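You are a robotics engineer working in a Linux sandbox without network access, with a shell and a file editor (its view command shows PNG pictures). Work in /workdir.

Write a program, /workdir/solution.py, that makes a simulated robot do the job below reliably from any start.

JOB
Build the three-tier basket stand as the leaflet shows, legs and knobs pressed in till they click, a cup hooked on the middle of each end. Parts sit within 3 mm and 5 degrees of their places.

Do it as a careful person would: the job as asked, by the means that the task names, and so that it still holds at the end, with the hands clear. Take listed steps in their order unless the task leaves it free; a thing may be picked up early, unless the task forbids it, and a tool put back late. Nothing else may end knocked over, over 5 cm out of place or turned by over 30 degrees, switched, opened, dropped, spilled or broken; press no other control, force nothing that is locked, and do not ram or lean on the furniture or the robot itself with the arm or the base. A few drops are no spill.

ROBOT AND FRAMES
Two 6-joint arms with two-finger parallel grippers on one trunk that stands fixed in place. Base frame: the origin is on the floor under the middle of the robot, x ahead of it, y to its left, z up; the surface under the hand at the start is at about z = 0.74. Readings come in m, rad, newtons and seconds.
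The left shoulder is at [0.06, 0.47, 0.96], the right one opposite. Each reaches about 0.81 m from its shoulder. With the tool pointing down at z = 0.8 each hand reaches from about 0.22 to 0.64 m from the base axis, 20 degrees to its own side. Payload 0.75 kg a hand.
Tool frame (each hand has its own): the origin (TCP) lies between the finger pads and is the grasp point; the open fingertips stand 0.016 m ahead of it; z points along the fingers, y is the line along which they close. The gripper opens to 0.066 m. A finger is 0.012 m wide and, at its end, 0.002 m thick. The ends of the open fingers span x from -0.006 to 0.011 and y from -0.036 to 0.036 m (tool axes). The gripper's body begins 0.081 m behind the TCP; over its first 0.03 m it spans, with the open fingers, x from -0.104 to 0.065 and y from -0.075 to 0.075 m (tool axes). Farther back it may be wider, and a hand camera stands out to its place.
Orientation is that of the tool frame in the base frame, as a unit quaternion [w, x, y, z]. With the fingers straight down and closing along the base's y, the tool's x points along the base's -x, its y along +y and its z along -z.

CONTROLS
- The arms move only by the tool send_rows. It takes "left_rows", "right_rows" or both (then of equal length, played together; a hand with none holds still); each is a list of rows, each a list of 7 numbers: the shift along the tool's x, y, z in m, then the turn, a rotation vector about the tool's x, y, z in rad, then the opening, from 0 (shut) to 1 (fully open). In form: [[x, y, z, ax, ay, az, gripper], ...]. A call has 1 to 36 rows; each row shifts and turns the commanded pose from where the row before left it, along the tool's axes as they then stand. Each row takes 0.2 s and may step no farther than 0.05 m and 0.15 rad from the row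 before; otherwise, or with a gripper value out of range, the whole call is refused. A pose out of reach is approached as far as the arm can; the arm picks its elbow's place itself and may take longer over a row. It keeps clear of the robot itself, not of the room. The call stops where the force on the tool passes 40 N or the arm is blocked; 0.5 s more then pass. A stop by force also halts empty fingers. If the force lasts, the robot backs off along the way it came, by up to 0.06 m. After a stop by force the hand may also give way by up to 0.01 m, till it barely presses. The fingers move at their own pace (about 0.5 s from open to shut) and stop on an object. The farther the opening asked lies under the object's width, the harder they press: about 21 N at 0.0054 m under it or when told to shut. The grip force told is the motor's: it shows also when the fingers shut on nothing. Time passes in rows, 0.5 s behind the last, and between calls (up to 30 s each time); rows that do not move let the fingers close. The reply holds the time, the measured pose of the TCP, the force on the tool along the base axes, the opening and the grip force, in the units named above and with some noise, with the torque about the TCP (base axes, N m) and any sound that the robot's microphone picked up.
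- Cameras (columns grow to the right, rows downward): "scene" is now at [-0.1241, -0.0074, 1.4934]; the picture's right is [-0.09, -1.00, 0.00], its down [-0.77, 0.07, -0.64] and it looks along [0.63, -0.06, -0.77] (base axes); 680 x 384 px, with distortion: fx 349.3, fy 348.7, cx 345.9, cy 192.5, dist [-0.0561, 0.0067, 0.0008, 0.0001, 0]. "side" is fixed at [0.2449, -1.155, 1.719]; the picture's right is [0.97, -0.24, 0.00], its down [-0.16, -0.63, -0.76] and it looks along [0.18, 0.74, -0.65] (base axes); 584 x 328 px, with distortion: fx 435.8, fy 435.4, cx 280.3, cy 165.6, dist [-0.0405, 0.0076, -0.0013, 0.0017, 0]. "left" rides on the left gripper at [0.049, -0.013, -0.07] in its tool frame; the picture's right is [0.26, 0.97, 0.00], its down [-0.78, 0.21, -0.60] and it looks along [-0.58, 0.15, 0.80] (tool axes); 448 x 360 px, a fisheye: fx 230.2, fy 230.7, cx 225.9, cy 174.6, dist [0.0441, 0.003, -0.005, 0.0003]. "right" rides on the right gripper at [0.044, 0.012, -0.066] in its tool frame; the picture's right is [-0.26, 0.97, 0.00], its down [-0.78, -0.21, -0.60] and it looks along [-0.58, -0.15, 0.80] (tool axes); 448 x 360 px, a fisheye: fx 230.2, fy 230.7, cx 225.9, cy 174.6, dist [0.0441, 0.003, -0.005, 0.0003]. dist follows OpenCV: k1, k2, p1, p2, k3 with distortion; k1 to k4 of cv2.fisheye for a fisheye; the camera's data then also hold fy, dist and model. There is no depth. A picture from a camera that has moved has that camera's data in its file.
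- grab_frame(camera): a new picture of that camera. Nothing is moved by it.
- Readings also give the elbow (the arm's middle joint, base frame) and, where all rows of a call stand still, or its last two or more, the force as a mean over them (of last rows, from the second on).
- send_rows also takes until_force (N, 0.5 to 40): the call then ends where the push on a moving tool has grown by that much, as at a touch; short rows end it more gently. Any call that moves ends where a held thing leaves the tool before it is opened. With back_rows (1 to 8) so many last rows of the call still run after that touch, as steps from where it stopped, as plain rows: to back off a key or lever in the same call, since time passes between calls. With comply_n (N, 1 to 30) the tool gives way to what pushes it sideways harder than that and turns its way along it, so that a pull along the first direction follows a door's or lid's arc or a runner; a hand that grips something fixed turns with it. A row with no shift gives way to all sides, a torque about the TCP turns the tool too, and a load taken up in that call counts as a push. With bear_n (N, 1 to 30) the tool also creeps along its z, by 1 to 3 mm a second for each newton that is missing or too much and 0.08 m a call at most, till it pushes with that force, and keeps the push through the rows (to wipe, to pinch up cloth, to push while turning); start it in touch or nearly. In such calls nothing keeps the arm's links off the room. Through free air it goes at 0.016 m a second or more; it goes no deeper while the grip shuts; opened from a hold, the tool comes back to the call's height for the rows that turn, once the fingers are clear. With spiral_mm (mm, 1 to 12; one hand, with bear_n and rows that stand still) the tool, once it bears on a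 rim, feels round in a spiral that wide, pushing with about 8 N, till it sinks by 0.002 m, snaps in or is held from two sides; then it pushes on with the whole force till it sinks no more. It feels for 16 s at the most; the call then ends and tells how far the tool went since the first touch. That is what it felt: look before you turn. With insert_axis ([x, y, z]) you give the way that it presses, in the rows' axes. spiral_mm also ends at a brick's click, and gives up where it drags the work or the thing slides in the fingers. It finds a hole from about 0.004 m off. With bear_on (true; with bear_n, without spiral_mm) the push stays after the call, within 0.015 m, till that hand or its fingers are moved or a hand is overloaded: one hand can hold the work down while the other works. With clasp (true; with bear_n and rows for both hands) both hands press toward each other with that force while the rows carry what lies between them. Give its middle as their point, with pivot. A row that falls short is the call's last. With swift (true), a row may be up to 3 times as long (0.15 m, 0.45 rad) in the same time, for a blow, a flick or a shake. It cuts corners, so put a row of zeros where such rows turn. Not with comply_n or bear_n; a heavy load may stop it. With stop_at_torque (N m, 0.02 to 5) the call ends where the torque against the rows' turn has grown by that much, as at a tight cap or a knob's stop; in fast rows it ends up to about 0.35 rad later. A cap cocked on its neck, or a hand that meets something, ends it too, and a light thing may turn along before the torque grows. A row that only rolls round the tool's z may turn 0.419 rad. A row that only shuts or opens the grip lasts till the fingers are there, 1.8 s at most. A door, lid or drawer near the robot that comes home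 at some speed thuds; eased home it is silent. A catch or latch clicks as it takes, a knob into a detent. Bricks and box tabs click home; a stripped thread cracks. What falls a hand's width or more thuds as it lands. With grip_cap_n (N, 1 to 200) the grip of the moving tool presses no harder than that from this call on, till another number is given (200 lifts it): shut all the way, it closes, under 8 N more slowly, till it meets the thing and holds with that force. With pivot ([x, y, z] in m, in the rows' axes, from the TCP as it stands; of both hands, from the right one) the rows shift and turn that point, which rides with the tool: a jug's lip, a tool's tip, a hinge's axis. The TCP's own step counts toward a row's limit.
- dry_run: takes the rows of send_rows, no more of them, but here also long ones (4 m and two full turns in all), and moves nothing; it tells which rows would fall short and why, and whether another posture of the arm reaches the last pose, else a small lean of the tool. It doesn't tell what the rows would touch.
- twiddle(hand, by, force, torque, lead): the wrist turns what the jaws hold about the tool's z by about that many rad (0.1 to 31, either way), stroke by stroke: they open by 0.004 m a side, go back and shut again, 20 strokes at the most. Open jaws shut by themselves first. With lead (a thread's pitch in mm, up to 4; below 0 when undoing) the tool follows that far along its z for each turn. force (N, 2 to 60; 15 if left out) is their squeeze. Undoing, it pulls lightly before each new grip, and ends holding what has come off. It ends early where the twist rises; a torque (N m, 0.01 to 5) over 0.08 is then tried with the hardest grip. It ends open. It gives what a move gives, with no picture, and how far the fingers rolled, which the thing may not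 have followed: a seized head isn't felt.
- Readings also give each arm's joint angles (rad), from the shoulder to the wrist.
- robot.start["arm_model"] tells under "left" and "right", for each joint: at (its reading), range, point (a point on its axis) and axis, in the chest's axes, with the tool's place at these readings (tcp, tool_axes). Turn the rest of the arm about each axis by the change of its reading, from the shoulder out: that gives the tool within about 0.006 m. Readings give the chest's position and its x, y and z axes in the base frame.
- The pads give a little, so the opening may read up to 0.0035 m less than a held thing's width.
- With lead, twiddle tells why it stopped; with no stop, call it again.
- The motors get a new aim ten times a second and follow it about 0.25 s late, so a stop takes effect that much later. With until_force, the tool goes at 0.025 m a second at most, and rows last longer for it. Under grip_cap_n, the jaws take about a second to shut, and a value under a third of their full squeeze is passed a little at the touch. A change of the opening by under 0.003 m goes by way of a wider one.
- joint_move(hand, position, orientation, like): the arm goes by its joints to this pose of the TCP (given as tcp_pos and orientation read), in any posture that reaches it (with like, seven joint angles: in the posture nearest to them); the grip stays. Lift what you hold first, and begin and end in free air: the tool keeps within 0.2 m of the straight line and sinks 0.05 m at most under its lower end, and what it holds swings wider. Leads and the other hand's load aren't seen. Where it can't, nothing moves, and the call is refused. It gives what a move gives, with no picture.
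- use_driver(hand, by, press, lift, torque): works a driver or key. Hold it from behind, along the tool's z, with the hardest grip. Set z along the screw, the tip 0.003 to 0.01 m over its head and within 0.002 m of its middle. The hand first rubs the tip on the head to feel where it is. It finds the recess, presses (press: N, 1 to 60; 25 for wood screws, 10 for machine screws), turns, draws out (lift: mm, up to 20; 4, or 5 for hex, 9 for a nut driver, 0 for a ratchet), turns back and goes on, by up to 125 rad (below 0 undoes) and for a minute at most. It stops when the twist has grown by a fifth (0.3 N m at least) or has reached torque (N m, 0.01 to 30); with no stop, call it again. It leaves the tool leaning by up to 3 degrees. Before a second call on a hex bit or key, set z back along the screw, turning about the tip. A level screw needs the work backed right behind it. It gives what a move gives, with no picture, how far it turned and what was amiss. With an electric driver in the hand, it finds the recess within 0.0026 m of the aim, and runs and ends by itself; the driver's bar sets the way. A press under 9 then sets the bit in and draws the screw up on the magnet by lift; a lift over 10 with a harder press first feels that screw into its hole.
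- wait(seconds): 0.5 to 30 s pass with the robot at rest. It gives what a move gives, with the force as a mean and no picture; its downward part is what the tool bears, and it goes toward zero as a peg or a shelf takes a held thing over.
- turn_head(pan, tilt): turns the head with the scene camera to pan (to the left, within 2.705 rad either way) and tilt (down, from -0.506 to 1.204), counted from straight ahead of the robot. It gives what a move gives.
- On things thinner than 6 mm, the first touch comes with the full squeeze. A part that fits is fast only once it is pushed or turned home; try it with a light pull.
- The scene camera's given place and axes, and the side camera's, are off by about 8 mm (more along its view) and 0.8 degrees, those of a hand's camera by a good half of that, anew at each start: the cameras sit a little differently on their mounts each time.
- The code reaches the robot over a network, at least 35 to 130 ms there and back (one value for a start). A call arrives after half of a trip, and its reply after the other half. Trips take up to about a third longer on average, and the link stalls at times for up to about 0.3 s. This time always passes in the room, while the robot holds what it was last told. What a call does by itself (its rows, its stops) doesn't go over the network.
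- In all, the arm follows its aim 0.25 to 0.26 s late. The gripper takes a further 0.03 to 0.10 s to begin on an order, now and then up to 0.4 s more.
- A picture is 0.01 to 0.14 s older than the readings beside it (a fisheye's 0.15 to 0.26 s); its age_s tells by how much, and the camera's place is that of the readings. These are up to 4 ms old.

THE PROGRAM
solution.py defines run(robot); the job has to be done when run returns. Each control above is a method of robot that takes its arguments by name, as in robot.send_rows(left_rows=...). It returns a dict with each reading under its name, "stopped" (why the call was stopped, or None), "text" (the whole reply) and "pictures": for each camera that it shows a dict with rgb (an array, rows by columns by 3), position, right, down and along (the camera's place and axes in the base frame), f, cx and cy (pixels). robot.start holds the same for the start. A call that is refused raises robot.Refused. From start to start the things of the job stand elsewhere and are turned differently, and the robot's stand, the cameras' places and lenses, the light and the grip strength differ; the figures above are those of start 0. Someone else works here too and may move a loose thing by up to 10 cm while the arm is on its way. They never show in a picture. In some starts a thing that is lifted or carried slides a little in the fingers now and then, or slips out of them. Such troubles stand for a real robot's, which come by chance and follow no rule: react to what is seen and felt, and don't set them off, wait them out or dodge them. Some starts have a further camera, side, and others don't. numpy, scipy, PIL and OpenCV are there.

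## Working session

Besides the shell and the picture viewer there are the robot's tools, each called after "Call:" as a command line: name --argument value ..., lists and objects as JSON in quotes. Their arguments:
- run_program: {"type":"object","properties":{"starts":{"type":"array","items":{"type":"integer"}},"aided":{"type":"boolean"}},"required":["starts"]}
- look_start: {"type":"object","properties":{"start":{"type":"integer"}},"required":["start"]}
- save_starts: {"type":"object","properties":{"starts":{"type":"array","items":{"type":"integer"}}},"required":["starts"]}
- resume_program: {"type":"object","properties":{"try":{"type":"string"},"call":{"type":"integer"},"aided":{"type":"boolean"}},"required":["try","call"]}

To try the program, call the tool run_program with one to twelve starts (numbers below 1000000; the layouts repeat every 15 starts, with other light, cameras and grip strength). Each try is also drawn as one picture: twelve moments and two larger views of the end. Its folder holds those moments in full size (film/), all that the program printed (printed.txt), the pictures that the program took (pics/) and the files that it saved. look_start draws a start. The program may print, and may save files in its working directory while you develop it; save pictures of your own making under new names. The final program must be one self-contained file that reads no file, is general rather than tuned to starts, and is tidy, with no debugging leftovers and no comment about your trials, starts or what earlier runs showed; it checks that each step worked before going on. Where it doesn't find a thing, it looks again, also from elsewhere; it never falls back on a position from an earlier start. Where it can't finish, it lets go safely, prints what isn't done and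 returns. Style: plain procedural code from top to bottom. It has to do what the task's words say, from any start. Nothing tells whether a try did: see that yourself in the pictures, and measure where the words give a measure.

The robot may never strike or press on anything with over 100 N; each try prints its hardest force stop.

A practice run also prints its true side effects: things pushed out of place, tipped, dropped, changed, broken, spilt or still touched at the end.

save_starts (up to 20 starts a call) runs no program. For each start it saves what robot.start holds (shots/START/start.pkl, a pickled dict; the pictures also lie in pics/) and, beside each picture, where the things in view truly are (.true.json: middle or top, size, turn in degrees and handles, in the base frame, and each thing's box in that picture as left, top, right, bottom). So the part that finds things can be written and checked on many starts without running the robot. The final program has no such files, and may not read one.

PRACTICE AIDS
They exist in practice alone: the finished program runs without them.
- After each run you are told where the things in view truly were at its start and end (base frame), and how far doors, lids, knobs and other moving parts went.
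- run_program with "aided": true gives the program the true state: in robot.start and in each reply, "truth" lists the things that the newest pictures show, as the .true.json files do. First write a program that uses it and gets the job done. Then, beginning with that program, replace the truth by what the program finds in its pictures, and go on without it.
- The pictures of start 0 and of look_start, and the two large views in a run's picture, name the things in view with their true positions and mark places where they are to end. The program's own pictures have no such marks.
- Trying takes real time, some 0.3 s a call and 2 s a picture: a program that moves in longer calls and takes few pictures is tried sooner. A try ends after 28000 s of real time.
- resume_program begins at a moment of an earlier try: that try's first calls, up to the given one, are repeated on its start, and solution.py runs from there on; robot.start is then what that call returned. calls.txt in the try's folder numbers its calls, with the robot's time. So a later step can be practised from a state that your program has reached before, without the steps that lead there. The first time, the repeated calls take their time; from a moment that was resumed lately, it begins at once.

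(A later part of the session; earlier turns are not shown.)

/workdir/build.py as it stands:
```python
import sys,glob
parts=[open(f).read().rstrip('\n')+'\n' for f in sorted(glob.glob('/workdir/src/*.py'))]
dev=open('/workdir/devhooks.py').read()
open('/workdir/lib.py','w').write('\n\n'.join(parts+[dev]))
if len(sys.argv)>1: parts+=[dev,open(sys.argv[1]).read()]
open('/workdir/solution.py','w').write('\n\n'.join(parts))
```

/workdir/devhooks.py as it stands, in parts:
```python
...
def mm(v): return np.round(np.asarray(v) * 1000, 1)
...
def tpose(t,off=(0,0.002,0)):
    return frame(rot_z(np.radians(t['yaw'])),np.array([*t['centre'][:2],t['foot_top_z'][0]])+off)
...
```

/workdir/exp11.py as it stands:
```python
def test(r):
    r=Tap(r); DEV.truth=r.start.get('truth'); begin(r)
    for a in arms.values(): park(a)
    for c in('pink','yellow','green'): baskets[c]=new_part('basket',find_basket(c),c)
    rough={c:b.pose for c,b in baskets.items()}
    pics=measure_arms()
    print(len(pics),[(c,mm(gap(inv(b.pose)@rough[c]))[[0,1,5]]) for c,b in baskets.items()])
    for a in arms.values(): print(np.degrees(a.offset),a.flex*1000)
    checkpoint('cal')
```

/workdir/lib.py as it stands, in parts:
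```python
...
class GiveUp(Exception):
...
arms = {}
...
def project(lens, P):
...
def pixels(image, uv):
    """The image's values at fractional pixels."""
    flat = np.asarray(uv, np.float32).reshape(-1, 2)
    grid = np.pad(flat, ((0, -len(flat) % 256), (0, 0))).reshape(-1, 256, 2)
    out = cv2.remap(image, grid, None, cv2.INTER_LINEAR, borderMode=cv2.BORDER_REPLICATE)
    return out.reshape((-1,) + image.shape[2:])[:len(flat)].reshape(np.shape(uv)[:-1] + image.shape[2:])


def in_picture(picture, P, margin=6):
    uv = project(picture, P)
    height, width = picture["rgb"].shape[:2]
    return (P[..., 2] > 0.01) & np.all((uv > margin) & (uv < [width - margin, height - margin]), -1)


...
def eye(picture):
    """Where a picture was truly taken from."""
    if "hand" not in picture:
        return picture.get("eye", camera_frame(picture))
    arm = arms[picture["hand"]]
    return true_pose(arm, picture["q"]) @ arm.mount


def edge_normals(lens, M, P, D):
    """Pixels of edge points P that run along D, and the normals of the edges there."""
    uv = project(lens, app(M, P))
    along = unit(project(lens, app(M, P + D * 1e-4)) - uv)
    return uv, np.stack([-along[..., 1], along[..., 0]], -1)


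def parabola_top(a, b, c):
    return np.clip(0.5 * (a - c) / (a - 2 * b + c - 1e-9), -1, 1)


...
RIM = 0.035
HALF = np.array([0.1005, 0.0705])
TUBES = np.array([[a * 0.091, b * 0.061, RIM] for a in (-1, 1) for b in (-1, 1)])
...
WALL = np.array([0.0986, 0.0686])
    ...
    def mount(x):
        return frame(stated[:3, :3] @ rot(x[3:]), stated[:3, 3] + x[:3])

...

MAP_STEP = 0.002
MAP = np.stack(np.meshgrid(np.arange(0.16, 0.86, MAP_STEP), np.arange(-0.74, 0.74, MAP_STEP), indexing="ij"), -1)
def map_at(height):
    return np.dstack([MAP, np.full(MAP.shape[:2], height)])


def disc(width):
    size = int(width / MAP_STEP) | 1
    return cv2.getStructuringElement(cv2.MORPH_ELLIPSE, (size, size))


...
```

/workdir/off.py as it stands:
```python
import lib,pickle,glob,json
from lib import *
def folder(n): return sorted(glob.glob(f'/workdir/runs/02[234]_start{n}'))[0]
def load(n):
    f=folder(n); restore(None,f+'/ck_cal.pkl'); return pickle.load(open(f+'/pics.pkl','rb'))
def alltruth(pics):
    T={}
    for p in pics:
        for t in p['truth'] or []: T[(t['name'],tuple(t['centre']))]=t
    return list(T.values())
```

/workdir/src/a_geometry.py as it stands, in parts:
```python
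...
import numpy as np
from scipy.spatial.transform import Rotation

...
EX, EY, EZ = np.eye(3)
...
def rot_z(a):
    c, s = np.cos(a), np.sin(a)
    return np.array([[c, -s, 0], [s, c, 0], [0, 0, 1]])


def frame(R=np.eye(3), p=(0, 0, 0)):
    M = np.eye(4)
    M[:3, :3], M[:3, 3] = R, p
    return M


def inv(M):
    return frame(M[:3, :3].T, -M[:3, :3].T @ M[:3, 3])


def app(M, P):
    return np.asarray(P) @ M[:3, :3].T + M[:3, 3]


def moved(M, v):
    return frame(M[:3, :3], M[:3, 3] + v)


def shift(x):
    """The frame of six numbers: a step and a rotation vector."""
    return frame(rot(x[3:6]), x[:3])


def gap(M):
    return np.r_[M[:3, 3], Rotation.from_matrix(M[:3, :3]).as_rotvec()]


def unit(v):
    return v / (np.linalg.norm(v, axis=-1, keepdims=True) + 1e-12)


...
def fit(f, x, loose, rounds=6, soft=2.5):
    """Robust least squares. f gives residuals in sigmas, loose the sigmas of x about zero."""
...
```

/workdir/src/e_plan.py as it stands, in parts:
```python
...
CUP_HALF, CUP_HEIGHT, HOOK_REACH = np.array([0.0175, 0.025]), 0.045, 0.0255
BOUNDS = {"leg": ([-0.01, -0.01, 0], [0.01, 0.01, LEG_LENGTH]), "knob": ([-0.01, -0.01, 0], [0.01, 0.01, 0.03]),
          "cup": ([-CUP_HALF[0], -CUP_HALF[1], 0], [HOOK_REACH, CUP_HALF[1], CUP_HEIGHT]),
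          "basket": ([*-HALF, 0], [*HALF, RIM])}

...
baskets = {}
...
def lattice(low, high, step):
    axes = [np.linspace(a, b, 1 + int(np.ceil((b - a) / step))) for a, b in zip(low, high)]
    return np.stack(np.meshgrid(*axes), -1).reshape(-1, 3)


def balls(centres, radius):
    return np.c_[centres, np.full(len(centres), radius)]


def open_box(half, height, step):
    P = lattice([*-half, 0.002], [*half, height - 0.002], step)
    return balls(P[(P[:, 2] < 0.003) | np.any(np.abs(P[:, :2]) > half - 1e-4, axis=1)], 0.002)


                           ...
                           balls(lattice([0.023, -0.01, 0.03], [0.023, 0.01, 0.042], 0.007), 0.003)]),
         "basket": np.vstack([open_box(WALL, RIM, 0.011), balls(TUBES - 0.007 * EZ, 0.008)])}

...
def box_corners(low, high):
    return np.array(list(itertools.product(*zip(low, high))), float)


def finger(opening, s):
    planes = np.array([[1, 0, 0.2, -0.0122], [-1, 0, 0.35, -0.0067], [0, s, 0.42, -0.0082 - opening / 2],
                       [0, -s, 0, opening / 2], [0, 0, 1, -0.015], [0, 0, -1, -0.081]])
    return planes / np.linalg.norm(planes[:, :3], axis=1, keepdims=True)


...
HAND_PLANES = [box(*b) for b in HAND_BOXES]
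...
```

View /workdir/tmp/m.png

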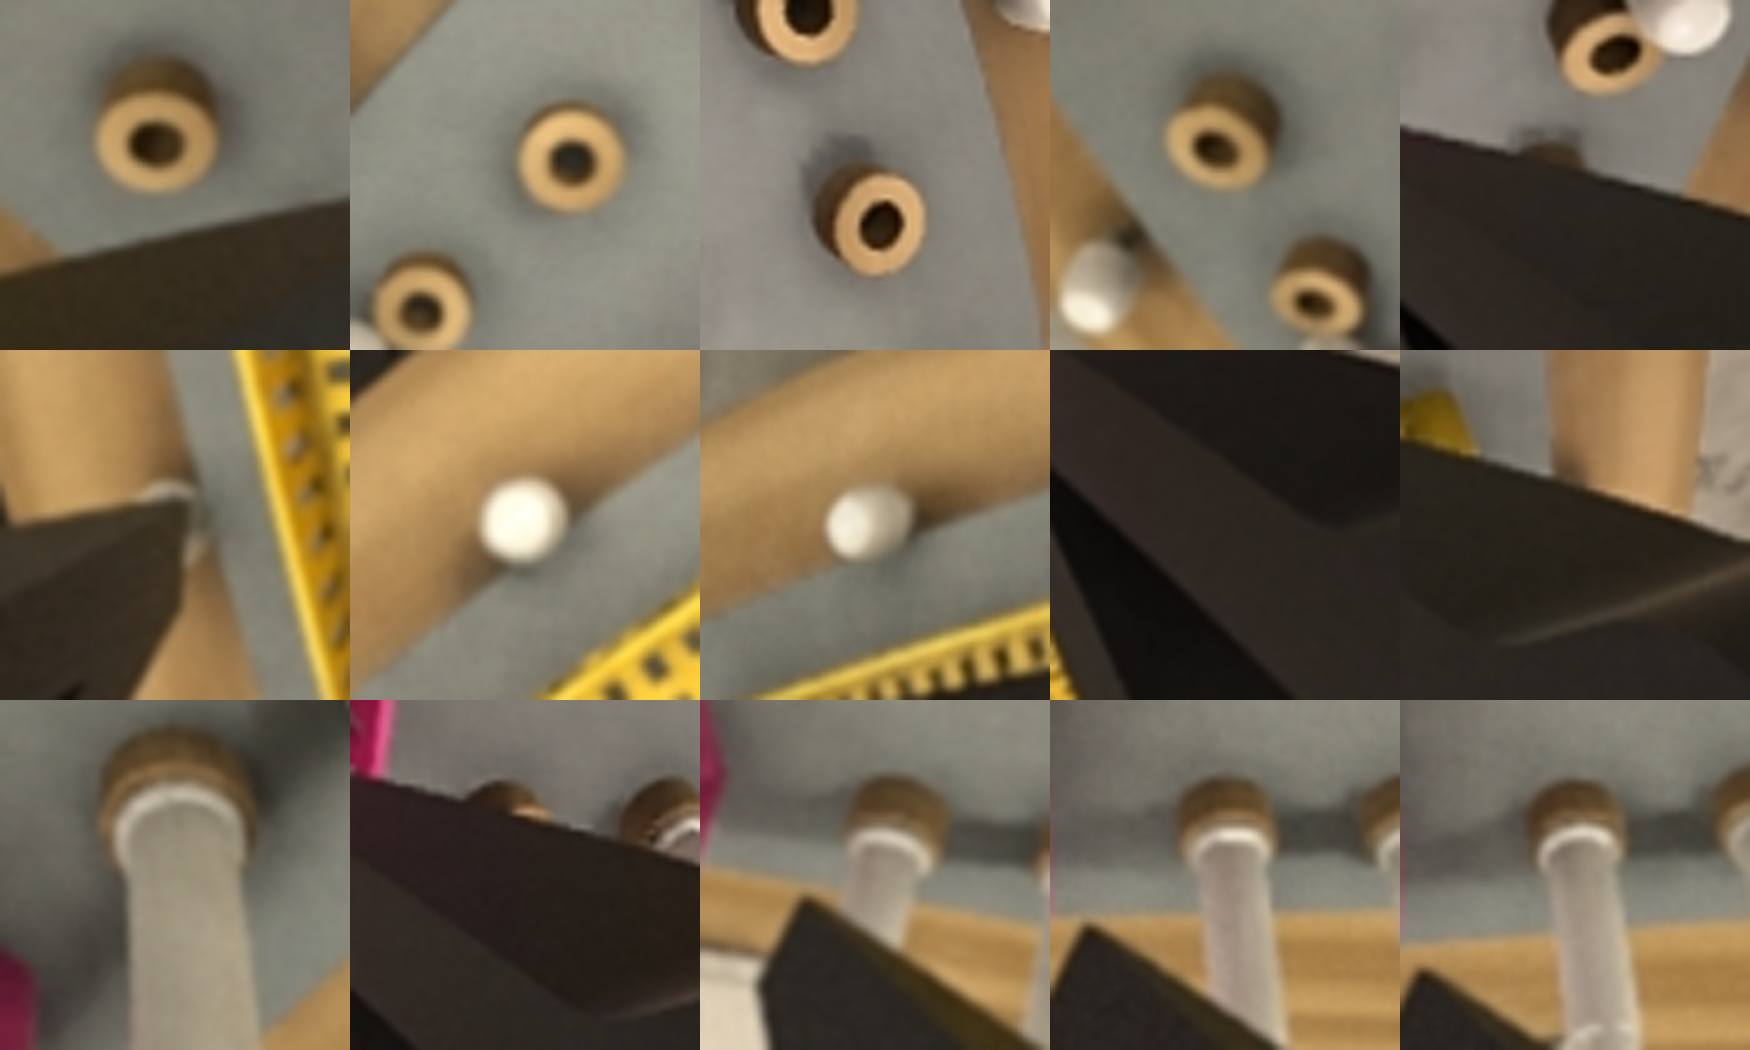

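```bash
cd /workdir && git status 2>/dev/null | head -1; mv src/f_look.py src/g_look.py && sed -i 's/^from scipy.spatial.transform import Rotation/from scipy.spatial import ConvexHull\nfrom scipy.spatial.transform import Rotation/' src/a_geometry.py && cat > src/f_small.py <<'E'
# ---------------------------------------------------------------- seeing small parts

def lathe(*profile):
    a = np.arange(24) * np.pi / 12
    return np.vstack([np.c_[r * np.cos(a), r * np.sin(a), np.full(24, z)] for r, z in profile])


def rounded_box(half, radius, *heights):
    return np.array([[x * (half[0] - radius + radius * np.cos(a)), y * (half[1] - radius + radius * np.sin(a)), z]
                     for x in (-1, 1) for y in (-1, 1) for a in np.linspace(0, np.pi / 2, 4) for z in heights])


def solid(*clouds, hollow=None):
    """A shape made of convex pieces: their planes, and points on its edges with direction, length and both faces' normals."""
    planes, samples = [], []
    for cloud in clouds + (() if hollow is None else (hollow,)):
        hull = ConvexHull(cloud)
        if cloud is not hollow:
            planes.append(np.unique(hull.equations.round(6), axis=0))
        for f, g in ((f, g) for f, near in enumerate(hull.neighbors) for g in near if f < g):
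            a, b = cloud[np.intersect1d(hull.simplices[f], hull.simplices[g])]
            normals = hull.equations[[f, g], :3]
            if cloud is hollow:
                if min(a[2], b[2]) < cloud[:, 2].max() - 1e-6:
                    continue
                normals = [EZ, -EZ] if normals[0] @ normals[1] < 0.9999 else [EZ, EZ]
            if normals[0] @ normals[1] < 0.9999:
                count = int(np.ceil(np.linalg.norm(b - a) / 0.003))
                samples += [[a + (b - a) * (k + 0.5) / count, (b - a) / count, *normals] for k in range(count)]
    return SimpleNamespace(planes=planes, samples=np.array(samples))


SHAPES = {
    "leg": solid(lathe((0.0045, 0), (0.0057, 0.002), (0.0057, 0.012)), lathe((0.01, 0.012), (0.01, 0.015)),
                 lathe((0.008, 0.015), (0.008, 0.072)), lathe((0.0057, 0.072), (0.0057, 0.083), (0.0035, 0.086))),
    "knob": solid(lathe((0.0055, 0), (0.0055, 0.012)), lathe((0.0095, 0.012), (0.01, 0.014), (0.01, 0.022), (0.0075, 0.029), (0.005, 0.03))),
    "holder": solid(lathe((0.012, 0), (0.012, 0.013)), hollow=lathe((0.006, 0), (0.006, 0.013))),
    "cup": solid(rounded_box(CUP_HALF, 0.005, 0, 0.0428), box_corners([0.0155, -0.014, 0.0428], [HOOK_REACH, 0.014, CUP_HEIGHT]),
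                 box_corners([0.0235, -0.014, 0.03], [HOOK_REACH, 0.014, 0.0428]), hollow=rounded_box(CUP_HALF - 0.002, 0.003, 0, 0.0428)),
    "basket": solid(box_corners(*BOUNDS["basket"])),
}


def behind(planes, origin, P, slack=0.0003):
    """Whether a convex piece lies between the origin and each point."""
    start = (planes[:, :3] @ origin + planes[:, 3] + slack)[:, None]
    rise = planes[:, :3] @ (P - origin).T
    t = -start / np.where(np.abs(rise) < 1e-12, 1e-12, rise)
    return np.where(rise < 0, t, 0).max(0, initial=0) < np.where(rise >= 0, t, 1).min(0, initial=1)


def in_sight(picture, P, things):
    """Whether points are in a picture, and hidden neither by the fingers nor by the things."""
    E = eye(picture)
    seen = in_picture(picture, app(inv(E), P))
    screens = [(thing.pose, SHAPES[thing.kind].planes) for thing in things if thing.pose is not None]
    if "hand" in picture:
        screens.append((E @ inv(arms[picture["hand"]].mount), [finger(picture["opening"], s) for s in (-1, 1)] + HAND_PLANES[:1]))
    for M, pieces in screens:
        for planes in pieces:
            seen[seen] = ~behind(planes, app(inv(M), E[:3, 3]), app(inv(M), P[seen]))
    return seen


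def outline(picture, kind, pose, things):
    """The visible points of a part's edges in its own frame, their steps along the edge, and which lie on its contour."""
    P, D, N1, N2 = np.moveaxis(SHAPES[kind].samples, 1, 0)
    camera = app(inv(pose), eye(picture)[:3, 3])
    a, b = ((camera - P) * N1).sum(1) > 0, ((camera - P) * N2).sum(1) > 0
    seen = (a != b) | (a & b & ((N1 * N2).sum(1) < 0.5))
    for planes in SHAPES[kind].planes:
        seen[seen] = ~behind(planes, camera, P[seen] + 0.0004 * unit(N1 + N2)[seen], slack=0)
    between = [t for t in things if t.pose is not None and np.linalg.norm(t.pose[:3, 3] - pose[:3, 3]) < 0.25]
    seen[seen] = in_sight(picture, app(pose, P[seen]), between)
    return P[seen], D[seen], (a != b)[seen]


def edge_fields(picture):
    """Adds to a picture its colour gradient's tensor, and the same as a direction with a strength up to one."""
    if "tensor" not in picture:
        image = cv2.GaussianBlur(np.log(picture["rgb"] + np.float32(25)), (0, 0), 0.8)
        tint = image - image.mean(2, keepdims=True)
        gx, gy = (cv2.Sobel(image + tint, cv2.CV_32F, *d, scale=0.125) for d in ((1, 0), (0, 1)))
        xx, yy, xy = (gx * gx).sum(2), (gy * gy).sum(2), (gx * gy).sum(2)
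        picture["tensor"] = np.dstack([xx - yy, 2 * xy])
        picture["grain"] = picture["tensor"] / (xx + yy + 0.03 ** 2)[..., None]
    return picture


def doubled(n):
    return np.stack([n[..., 0] ** 2 - n[..., 1] ** 2, 2 * n[..., 0] * n[..., 1]], -1)


def agreement(pictures, kind, poses, things):
    """How well the pictures' edges follow a part's at each of several poses near the first: about 0 for nothing, 1 at best."""
    total, length = np.zeros(len(poses)), 0.02
    for picture in pictures:
        P, D, contour = outline(picture, kind, poses[0], things)
        if len(P):
            M = inv(eye(picture)) @ np.array(poses)
            n = edge_normals(picture, M[0], P, D)[1]
            weights = np.linalg.norm(np.cross(D, unit(inv(M[0])[:3, 3] - P)), axis=1) * np.where(contour, 1, 0.5)
            uv = project(picture, P @ M[:, :3, :3].transpose(0, 2, 1) + M[:, None, :3, 3])
            total += (pixels(edge_fields(picture)["grain"], uv) * doubled(n)).sum(2) @ weights
            length += weights.sum()
    return total / length


def nearest_edges(picture, uv, n, reach):
    """How far along n an edge lies from each pixel, and how clear it is."""
    s = np.arange(-reach - 0.5, reach + 0.6, 0.5)
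    A = (pixels(edge_fields(picture)["tensor"], uv[:, None] + s[:, None] * n[:, None]) * doubled(n)[:, None]).sum(2)
    A = np.sqrt(np.maximum(A, 0))
    clear = A[:, 1:-1] / (A[:, 1:-1] + 0.03) * ((A[:, 1:-1] > A[:, :-2]) & (A[:, 1:-1] >= A[:, 2:]))
    m, i = np.arange(len(uv)), (clear / (1 + 0.5 * (s[1:-1] / reach) ** 2)).argmax(1) + 1
    return s[i] + 0.5 * parabola_top(A[m, i - 1], A[m, i], A[m, i + 1]), clear[m, i - 1]


def refine(pictures, kind, pose, things, loose, axes=None, reaches=(3, 2, 2)):
    """Draws a part's pose to the pictures' edges; loose tells how freely it may shift and turn along the axes."""
    axes = frame(p=app(pose, np.mean(BOUNDS[kind], 0))) if axes is None else axes
    x, base = np.zeros(6), inv(axes) @ pose
    for reach in reaches:
        matches = []
        for picture in pictures:
            P, D, contour = outline(picture, kind, axes @ shift(x) @ base, things)
            if len(P):
                M = inv(eye(picture)) @ axes
                uv, n = edge_normals(picture, M @ shift(x) @ base, P, D)
                off, clear = nearest_edges(picture, uv, n, reach)
                scale = clear * np.sqrt(np.linalg.norm(D, axis=1) / 0.003) * np.where(contour, 1, 0.7) / (0.35 * reach)
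                matches.append((picture, M, app(base, P), uv + n * off[:, None], n * scale[:, None]))
        if matches:
            x = fit(lambda x: np.concatenate([((project(picture, app(M @ shift(x), P)) - edge) * n).sum(1)
                                              for picture, M, P, edge, n in matches]), x, loose, rounds=2, soft=1.2)[0]
    return axes @ shift(x) @ base
E
python3 - <<'E'
s=open('/workdir/src/e_plan.py').read()
s=s.replace('''          "basket": ([*-HALF, 0], [*HALF, RIM])}''','''          "basket": ([*-HALF, 0], [*HALF, RIM]), "holder": ([-0.012, -0.012, 0], [0.012, 0.012, 0.013])}''')
s=s.replace('''         "basket": np.vstack([open_box(WALL, RIM, 0.011), balls(TUBES - 0.007 * EZ, 0.008)])}''','''         "basket": np.vstack([open_box(WALL, RIM, 0.011), balls(TUBES - 0.007 * EZ, 0.008)]),
         "holder": balls(lattice([-0.005, -0.005, 0.008], [0.005, 0.005, 0.008], 0.01), 0.0055)}''')
open('/workdir/src/e_plan.py','w').write(s)
E
python3 build.py exp11.py
cat >> off.py <<'E'
def draw(p,kind,pose,things=(),size=80,zoom=4):
    M=inv(eye(p))@pose; c=project(p,app(M,np.mean(BOUNDS[kind],0)))
    im=cv2.resize(cv2.getRectSubPix(p['rgb'],(size,size),tuple(map(float,c))),None,fx=zoom,fy=zoom,interpolation=cv2.INTER_CUBIC)
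    P,D,con=outline(p,kind,pose,things)
    for uv,k in zip((project(p,app(M,P))-c+size/2)*zoom-0.5,con): cv2.circle(im,tuple(np.round(uv*16).astype(int)),14,(255,0,0) if k else (0,255,0),-1,cv2.LINE_AA,4)
    return im
def grid(name,ims,cols):
    H=max(i.shape[0] for i in ims);W=max(i.shape[1] for i in ims)
    ims=[np.pad(i,((0,H-i.shape[0]),(0,W-i.shape[1]),(0,0))) for i in ims]
    while len(ims)%cols: ims.append(ims[0]*0)
    cv2.imwrite(name,np.vstack([np.hstack(ims[i:i+cols]) for i in range(0,len(ims),cols)])[...,::-1])
def best_views(pics,kind,pose,things,count=6):
    c=app(pose,np.mean(BOUNDS[kind],0))
    return sorted([p for p in pics if in_sight(p,c[None],things)[0]],key=lambda p:np.linalg.norm(eye(p)[:3,3]-c))[:count]
E
cat > t3.py <<'E'
from off import *
import time
ims=[]
pics=load(1); T=alltruth(pics); B=list(baskets.values()); dz=baskets['pink'].pose[2,3]-0.749
for t in [t for t in T if 'knob' in t['name']][:1]+[t for t in T if 'leg' in t['name']][:1]+[t for t in T if 'cup' in t['name']]+[dict(name='holder',centre=[0.35,-0.04],yaw=0,foot_top_z=[0.749])]:
    kind=[k for k in SHAPES if k in t['name']][0]
    pose=tpose(t,(0,0,dz))
    if kind=='cup': pose=pose@frame(rot_z(np.pi),[0.004,0,0])
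    V=best_views(pics,kind,pose,B); t0=time.time()
    steps=lattice([-.008,-.008,0],[.008,.008,0],0.001); poses=[pose]+[moved(pose,s) for s in steps]
    a=agreement(V,kind,poses,B); pose2=poses[a.argmax()]
    pose3=refine(V,kind,pose2,B,[.01]*3+([1e-4]*3 if kind!='cup' else [.2]*3),reaches=(5,3,3,2,2))
    print(kind,a.max().round(2),agreement(V,kind,[pose3],B).round(2),mm(pose2[:3,3]-pose[:3,3]),mm(gap(inv(pose)@pose3)),time.time()-t0)
    ims+=[draw(p,kind,pose3,B,size={'knob':40,'holder':40,'leg':120,'cup':80}[kind],zoom={'knob':6,'holder':6,'leg':2,'cup':3}[kind]) for p in V]
grid('tmp/m.png',ims,6)
E
python3 t3.py
```

```text
knob 0.68 [0.7] [-1.  0.  0.] [-0.1  0.2  1.3  0.  -0.   0. ] 0.16605329513549805
leg 0.67 [0.7] [0. 2. 0.] [-1.8 -0.   1.7 -0.  -0.   0. ] 0.15671563148498535
cup 0.79 [0.8] [ 4. -1.  0.] [  4.1  -0.6   0.5  21.2 -13.5  20.1] 0.19017553329467773
cup 0.6 [0.8] [1. 5. 0.] [  0.1   5.1   8.3 173.4 108.5 -14.3] 0.16693878173828125
holder 0.75 [0.9] [4. 8. 0.] [ 4.4 10.4  1.2  0.   0.  -0. ] 0.10398483276367188
```

View /workdir/tmp/m.png

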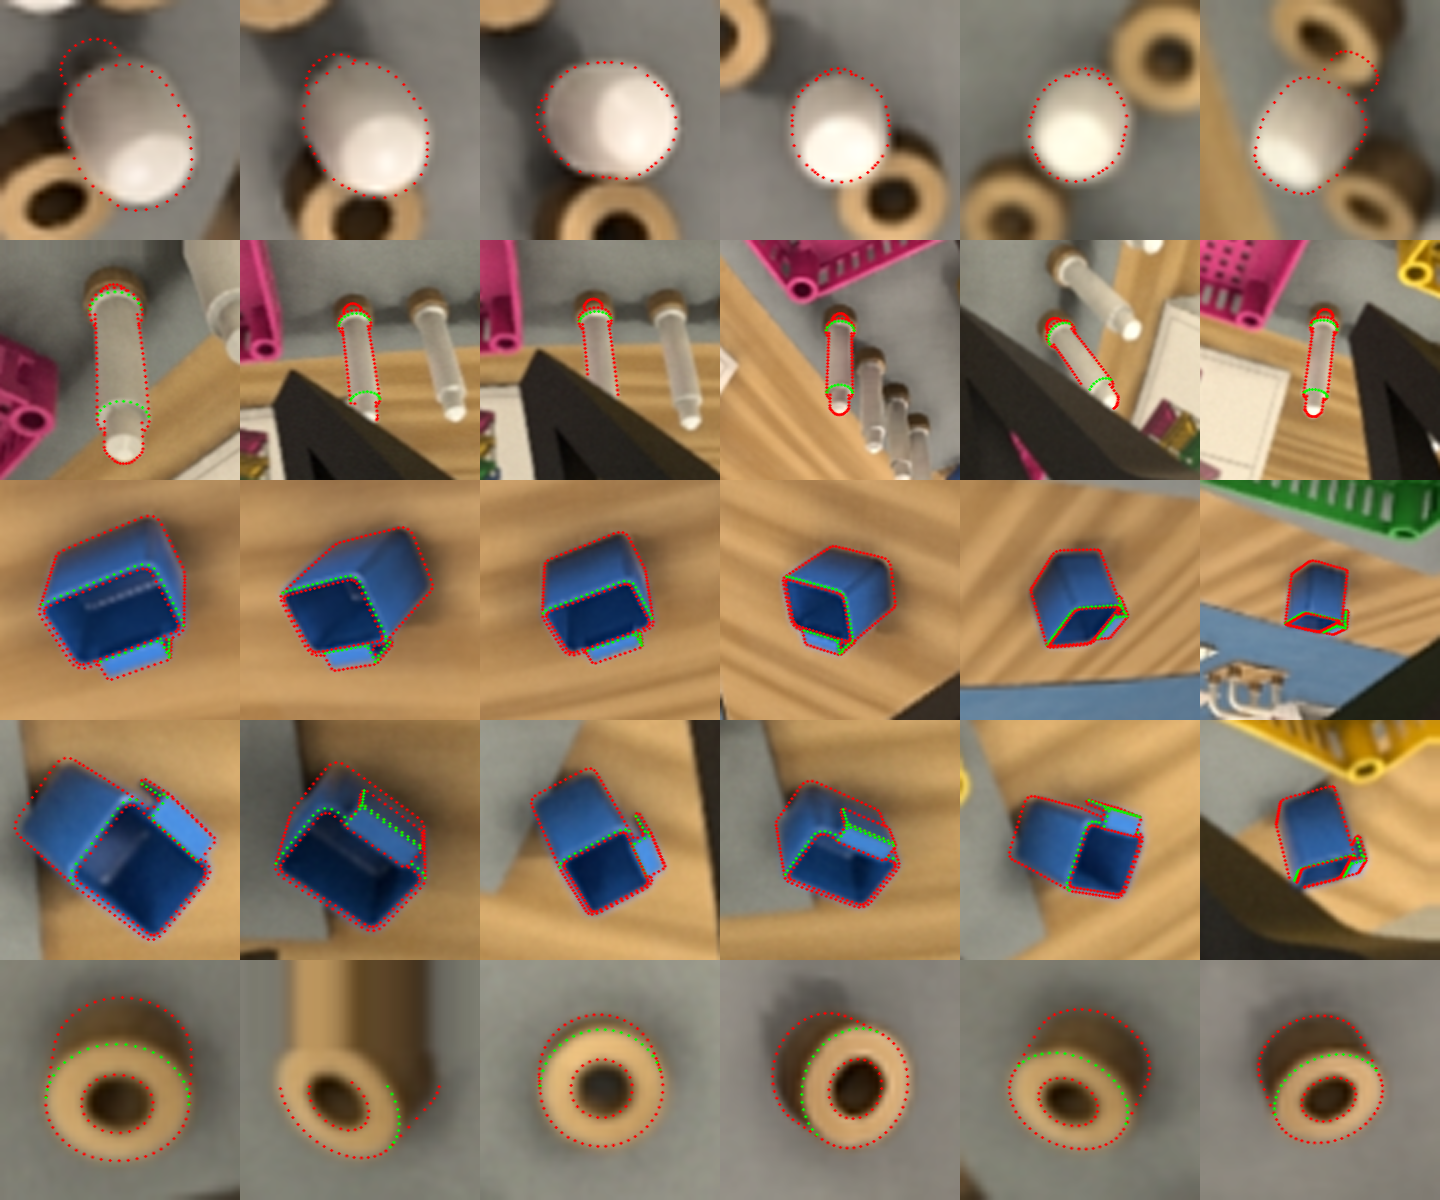

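```bash
cd /workdir && python3 - <<'E'
s=open('/workdir/src/g_look.py').read()
s=s.replace("MAP_STEP = 0.002","MAP_STEP = 0.003")
open('/workdir/src/g_look.py','w').write(s)
E
python3 build.py exp11.py
cat > t4.py <<'E'
from off import *
import time,warnings,sys
warnings.simplefilter('ignore')
def overhead(pictures, height, things):
    P = map_at(height).reshape(-1, 3)
    for picture in pictures:
        seen = np.linalg.norm(P - eye(picture)[:3, 3], axis=1) < 0.45
        seen[seen] = in_sight(picture, P[seen], things)
        rgb = pixels(picture["rgb"], project(picture, app(inv(eye(picture)), P)))
        yield rgb.reshape(MAP.shape[:2] + (3,)).astype(np.float32), seen.reshape(MAP.shape[:2])
def white(rgb): return np.clip(cv2.morphologyEx(np.log(rgb.min(2)+20),cv2.MORPH_TOPHAT,disc(0.04))/0.3,0,1)
def blue(rgb): return np.clip(((rgb[...,2]-rgb[...,:2].max(2))/(rgb.max(2)+10)-0.1)/0.15,0,1)
def brown(rgb): return np.clip(cv2.morphologyEx((rgb[...,0]-rgb[...,2])/(rgb.max(2)+10),cv2.MORPH_TOPHAT,disc(0.04))/0.3,0,1)
def votes(pics,h,f,B):
    tot=0;n=0.7
    for rgb,seen in overhead(pics,h,B): tot=tot+f(rgb)*seen; n=n+seen
    return cv2.GaussianBlur((tot/n).astype(np.float32),(0,0),1.2)
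ims=[]
for n in map(int,sys.argv[1:]):
    pics=load(n); B=list(baskets.values()); z=baskets['pink'].pose[2,3]; t0=time.time()
    A=[votes(pics,z+0.018,white,B),votes(pics,z+0.065,white,B),votes(pics,z+0.02,blue,B),votes(pics,z+0.01,brown,B)]
    S=[np.where(seen[...,None],rgb,np.nan) for rgb,seen in overhead(pics,z-0.004,B)]
    M=np.nan_to_num(np.nanmedian(S,0)).astype(np.uint8)
    print(time.time()-t0)
    ims+=[(np.dstack([A[0],A[0],np.maximum(A[0],A[2])])*255).astype(np.uint8)[::-1,::-1],(np.dstack([A[1]]*3)*255).astype(np.uint8)[::-1,::-1],(np.dstack([A[3]]*3)*255).astype(np.uint8)[::-1,::-1],M[::-1,::-1]]
grid('tmp/m.png',ims,4)
E
python3 t4.py 0 2 5 9 10 12
```

```text
4.174186706542969
3.4611895084381104
3.486633539199829
3.412029266357422
3.345046281814575
3.2954812049865723
```

View /workdir/tmp/m.png

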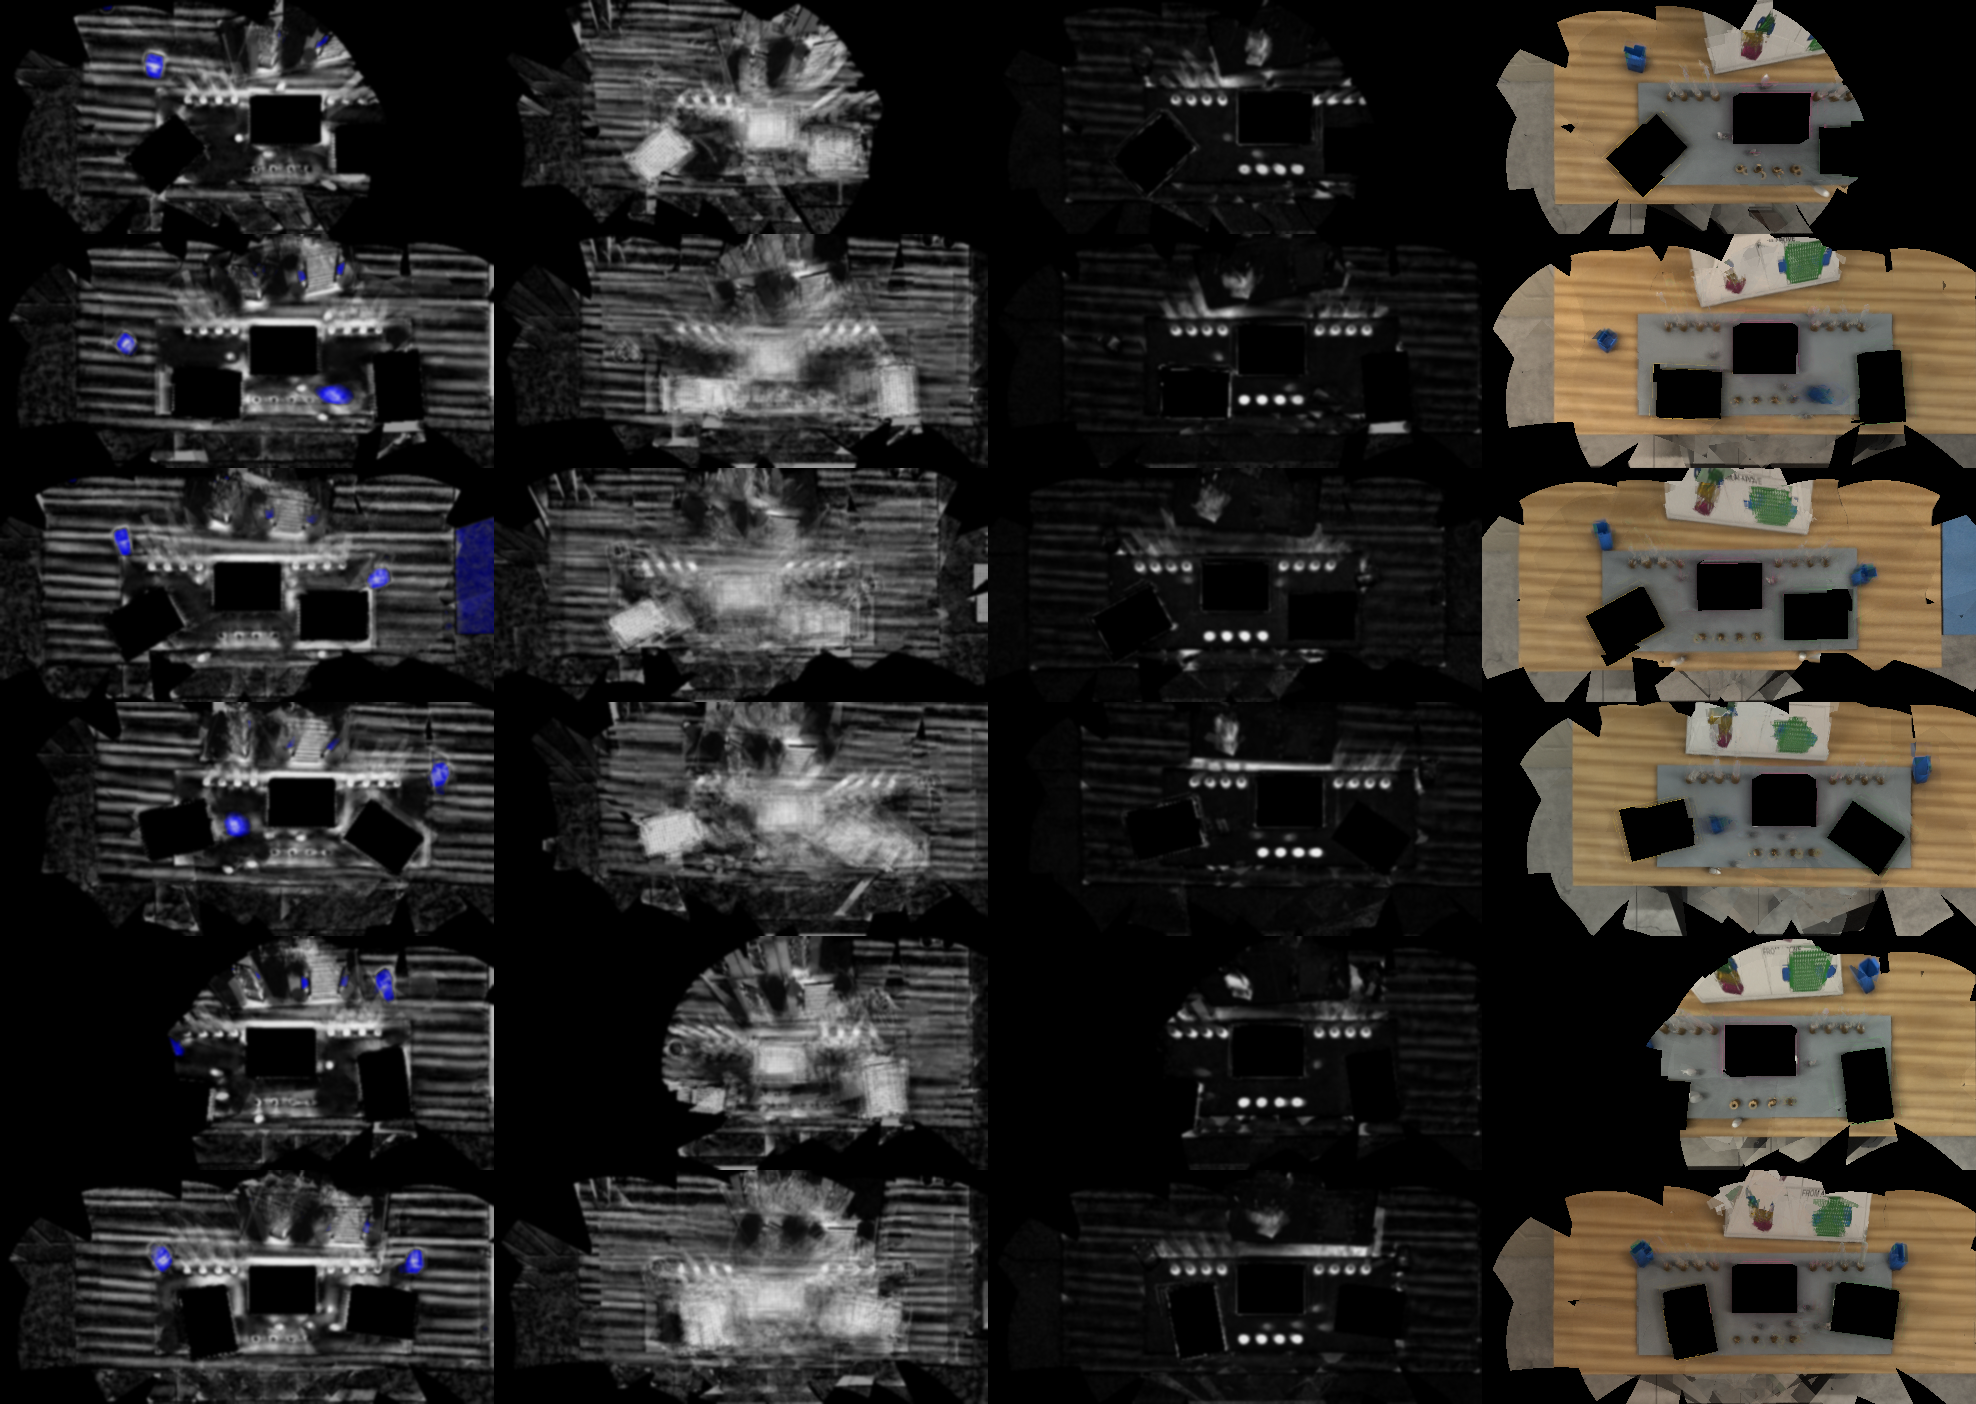

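```bash
cd /workdir && python3 - <<'E'
from off import *
for n in (0,10,2):
    load(n); print(n,[mm(a.mount[:3,3]) for a in arms.values()])
s=open('/workdir/src/f_small.py').read()
s=s.replace(" + HAND_PLANES[:1]))","))")
open('/workdir/src/f_small.py','w').write(s)
s=open('t4.py').read()
import re
s=re.sub(r"def white.*\n","""def white(rgb):
    usual=cv2.medianBlur(np.maximum(rgb.min(2),0.68*rgb.max(2)).astype(np.uint8),21)
    return np.clip((rgb.min(2)/(usual+8.0)-1.05)/0.35,0,1)
""",s)
s=s.replace("z+0.018,white","z+0.024,white").replace("z+0.065,white","z+0.083,white")
open('t4.py','w').write(s)
E
python3 build.py exp11.py; python3 t4.py 0 2 5 9 10 12
```

```text
0 [array([ 31.6,  -9.8, -60.1]), array([ 49.1,  17.2, -85.8])]
10 [array([ 52.7, -10.6, -81.9]), array([ 50.5,  13.2, -73.1])]
2 [array([ 53.6, -11.3, -75.6]), array([ 49.9,  14.3, -71. ])]
3.9701266288757324
3.5837011337280273
3.6097195148468018
3.577439785003662
3.5766282081604004
3.4997308254241943
```

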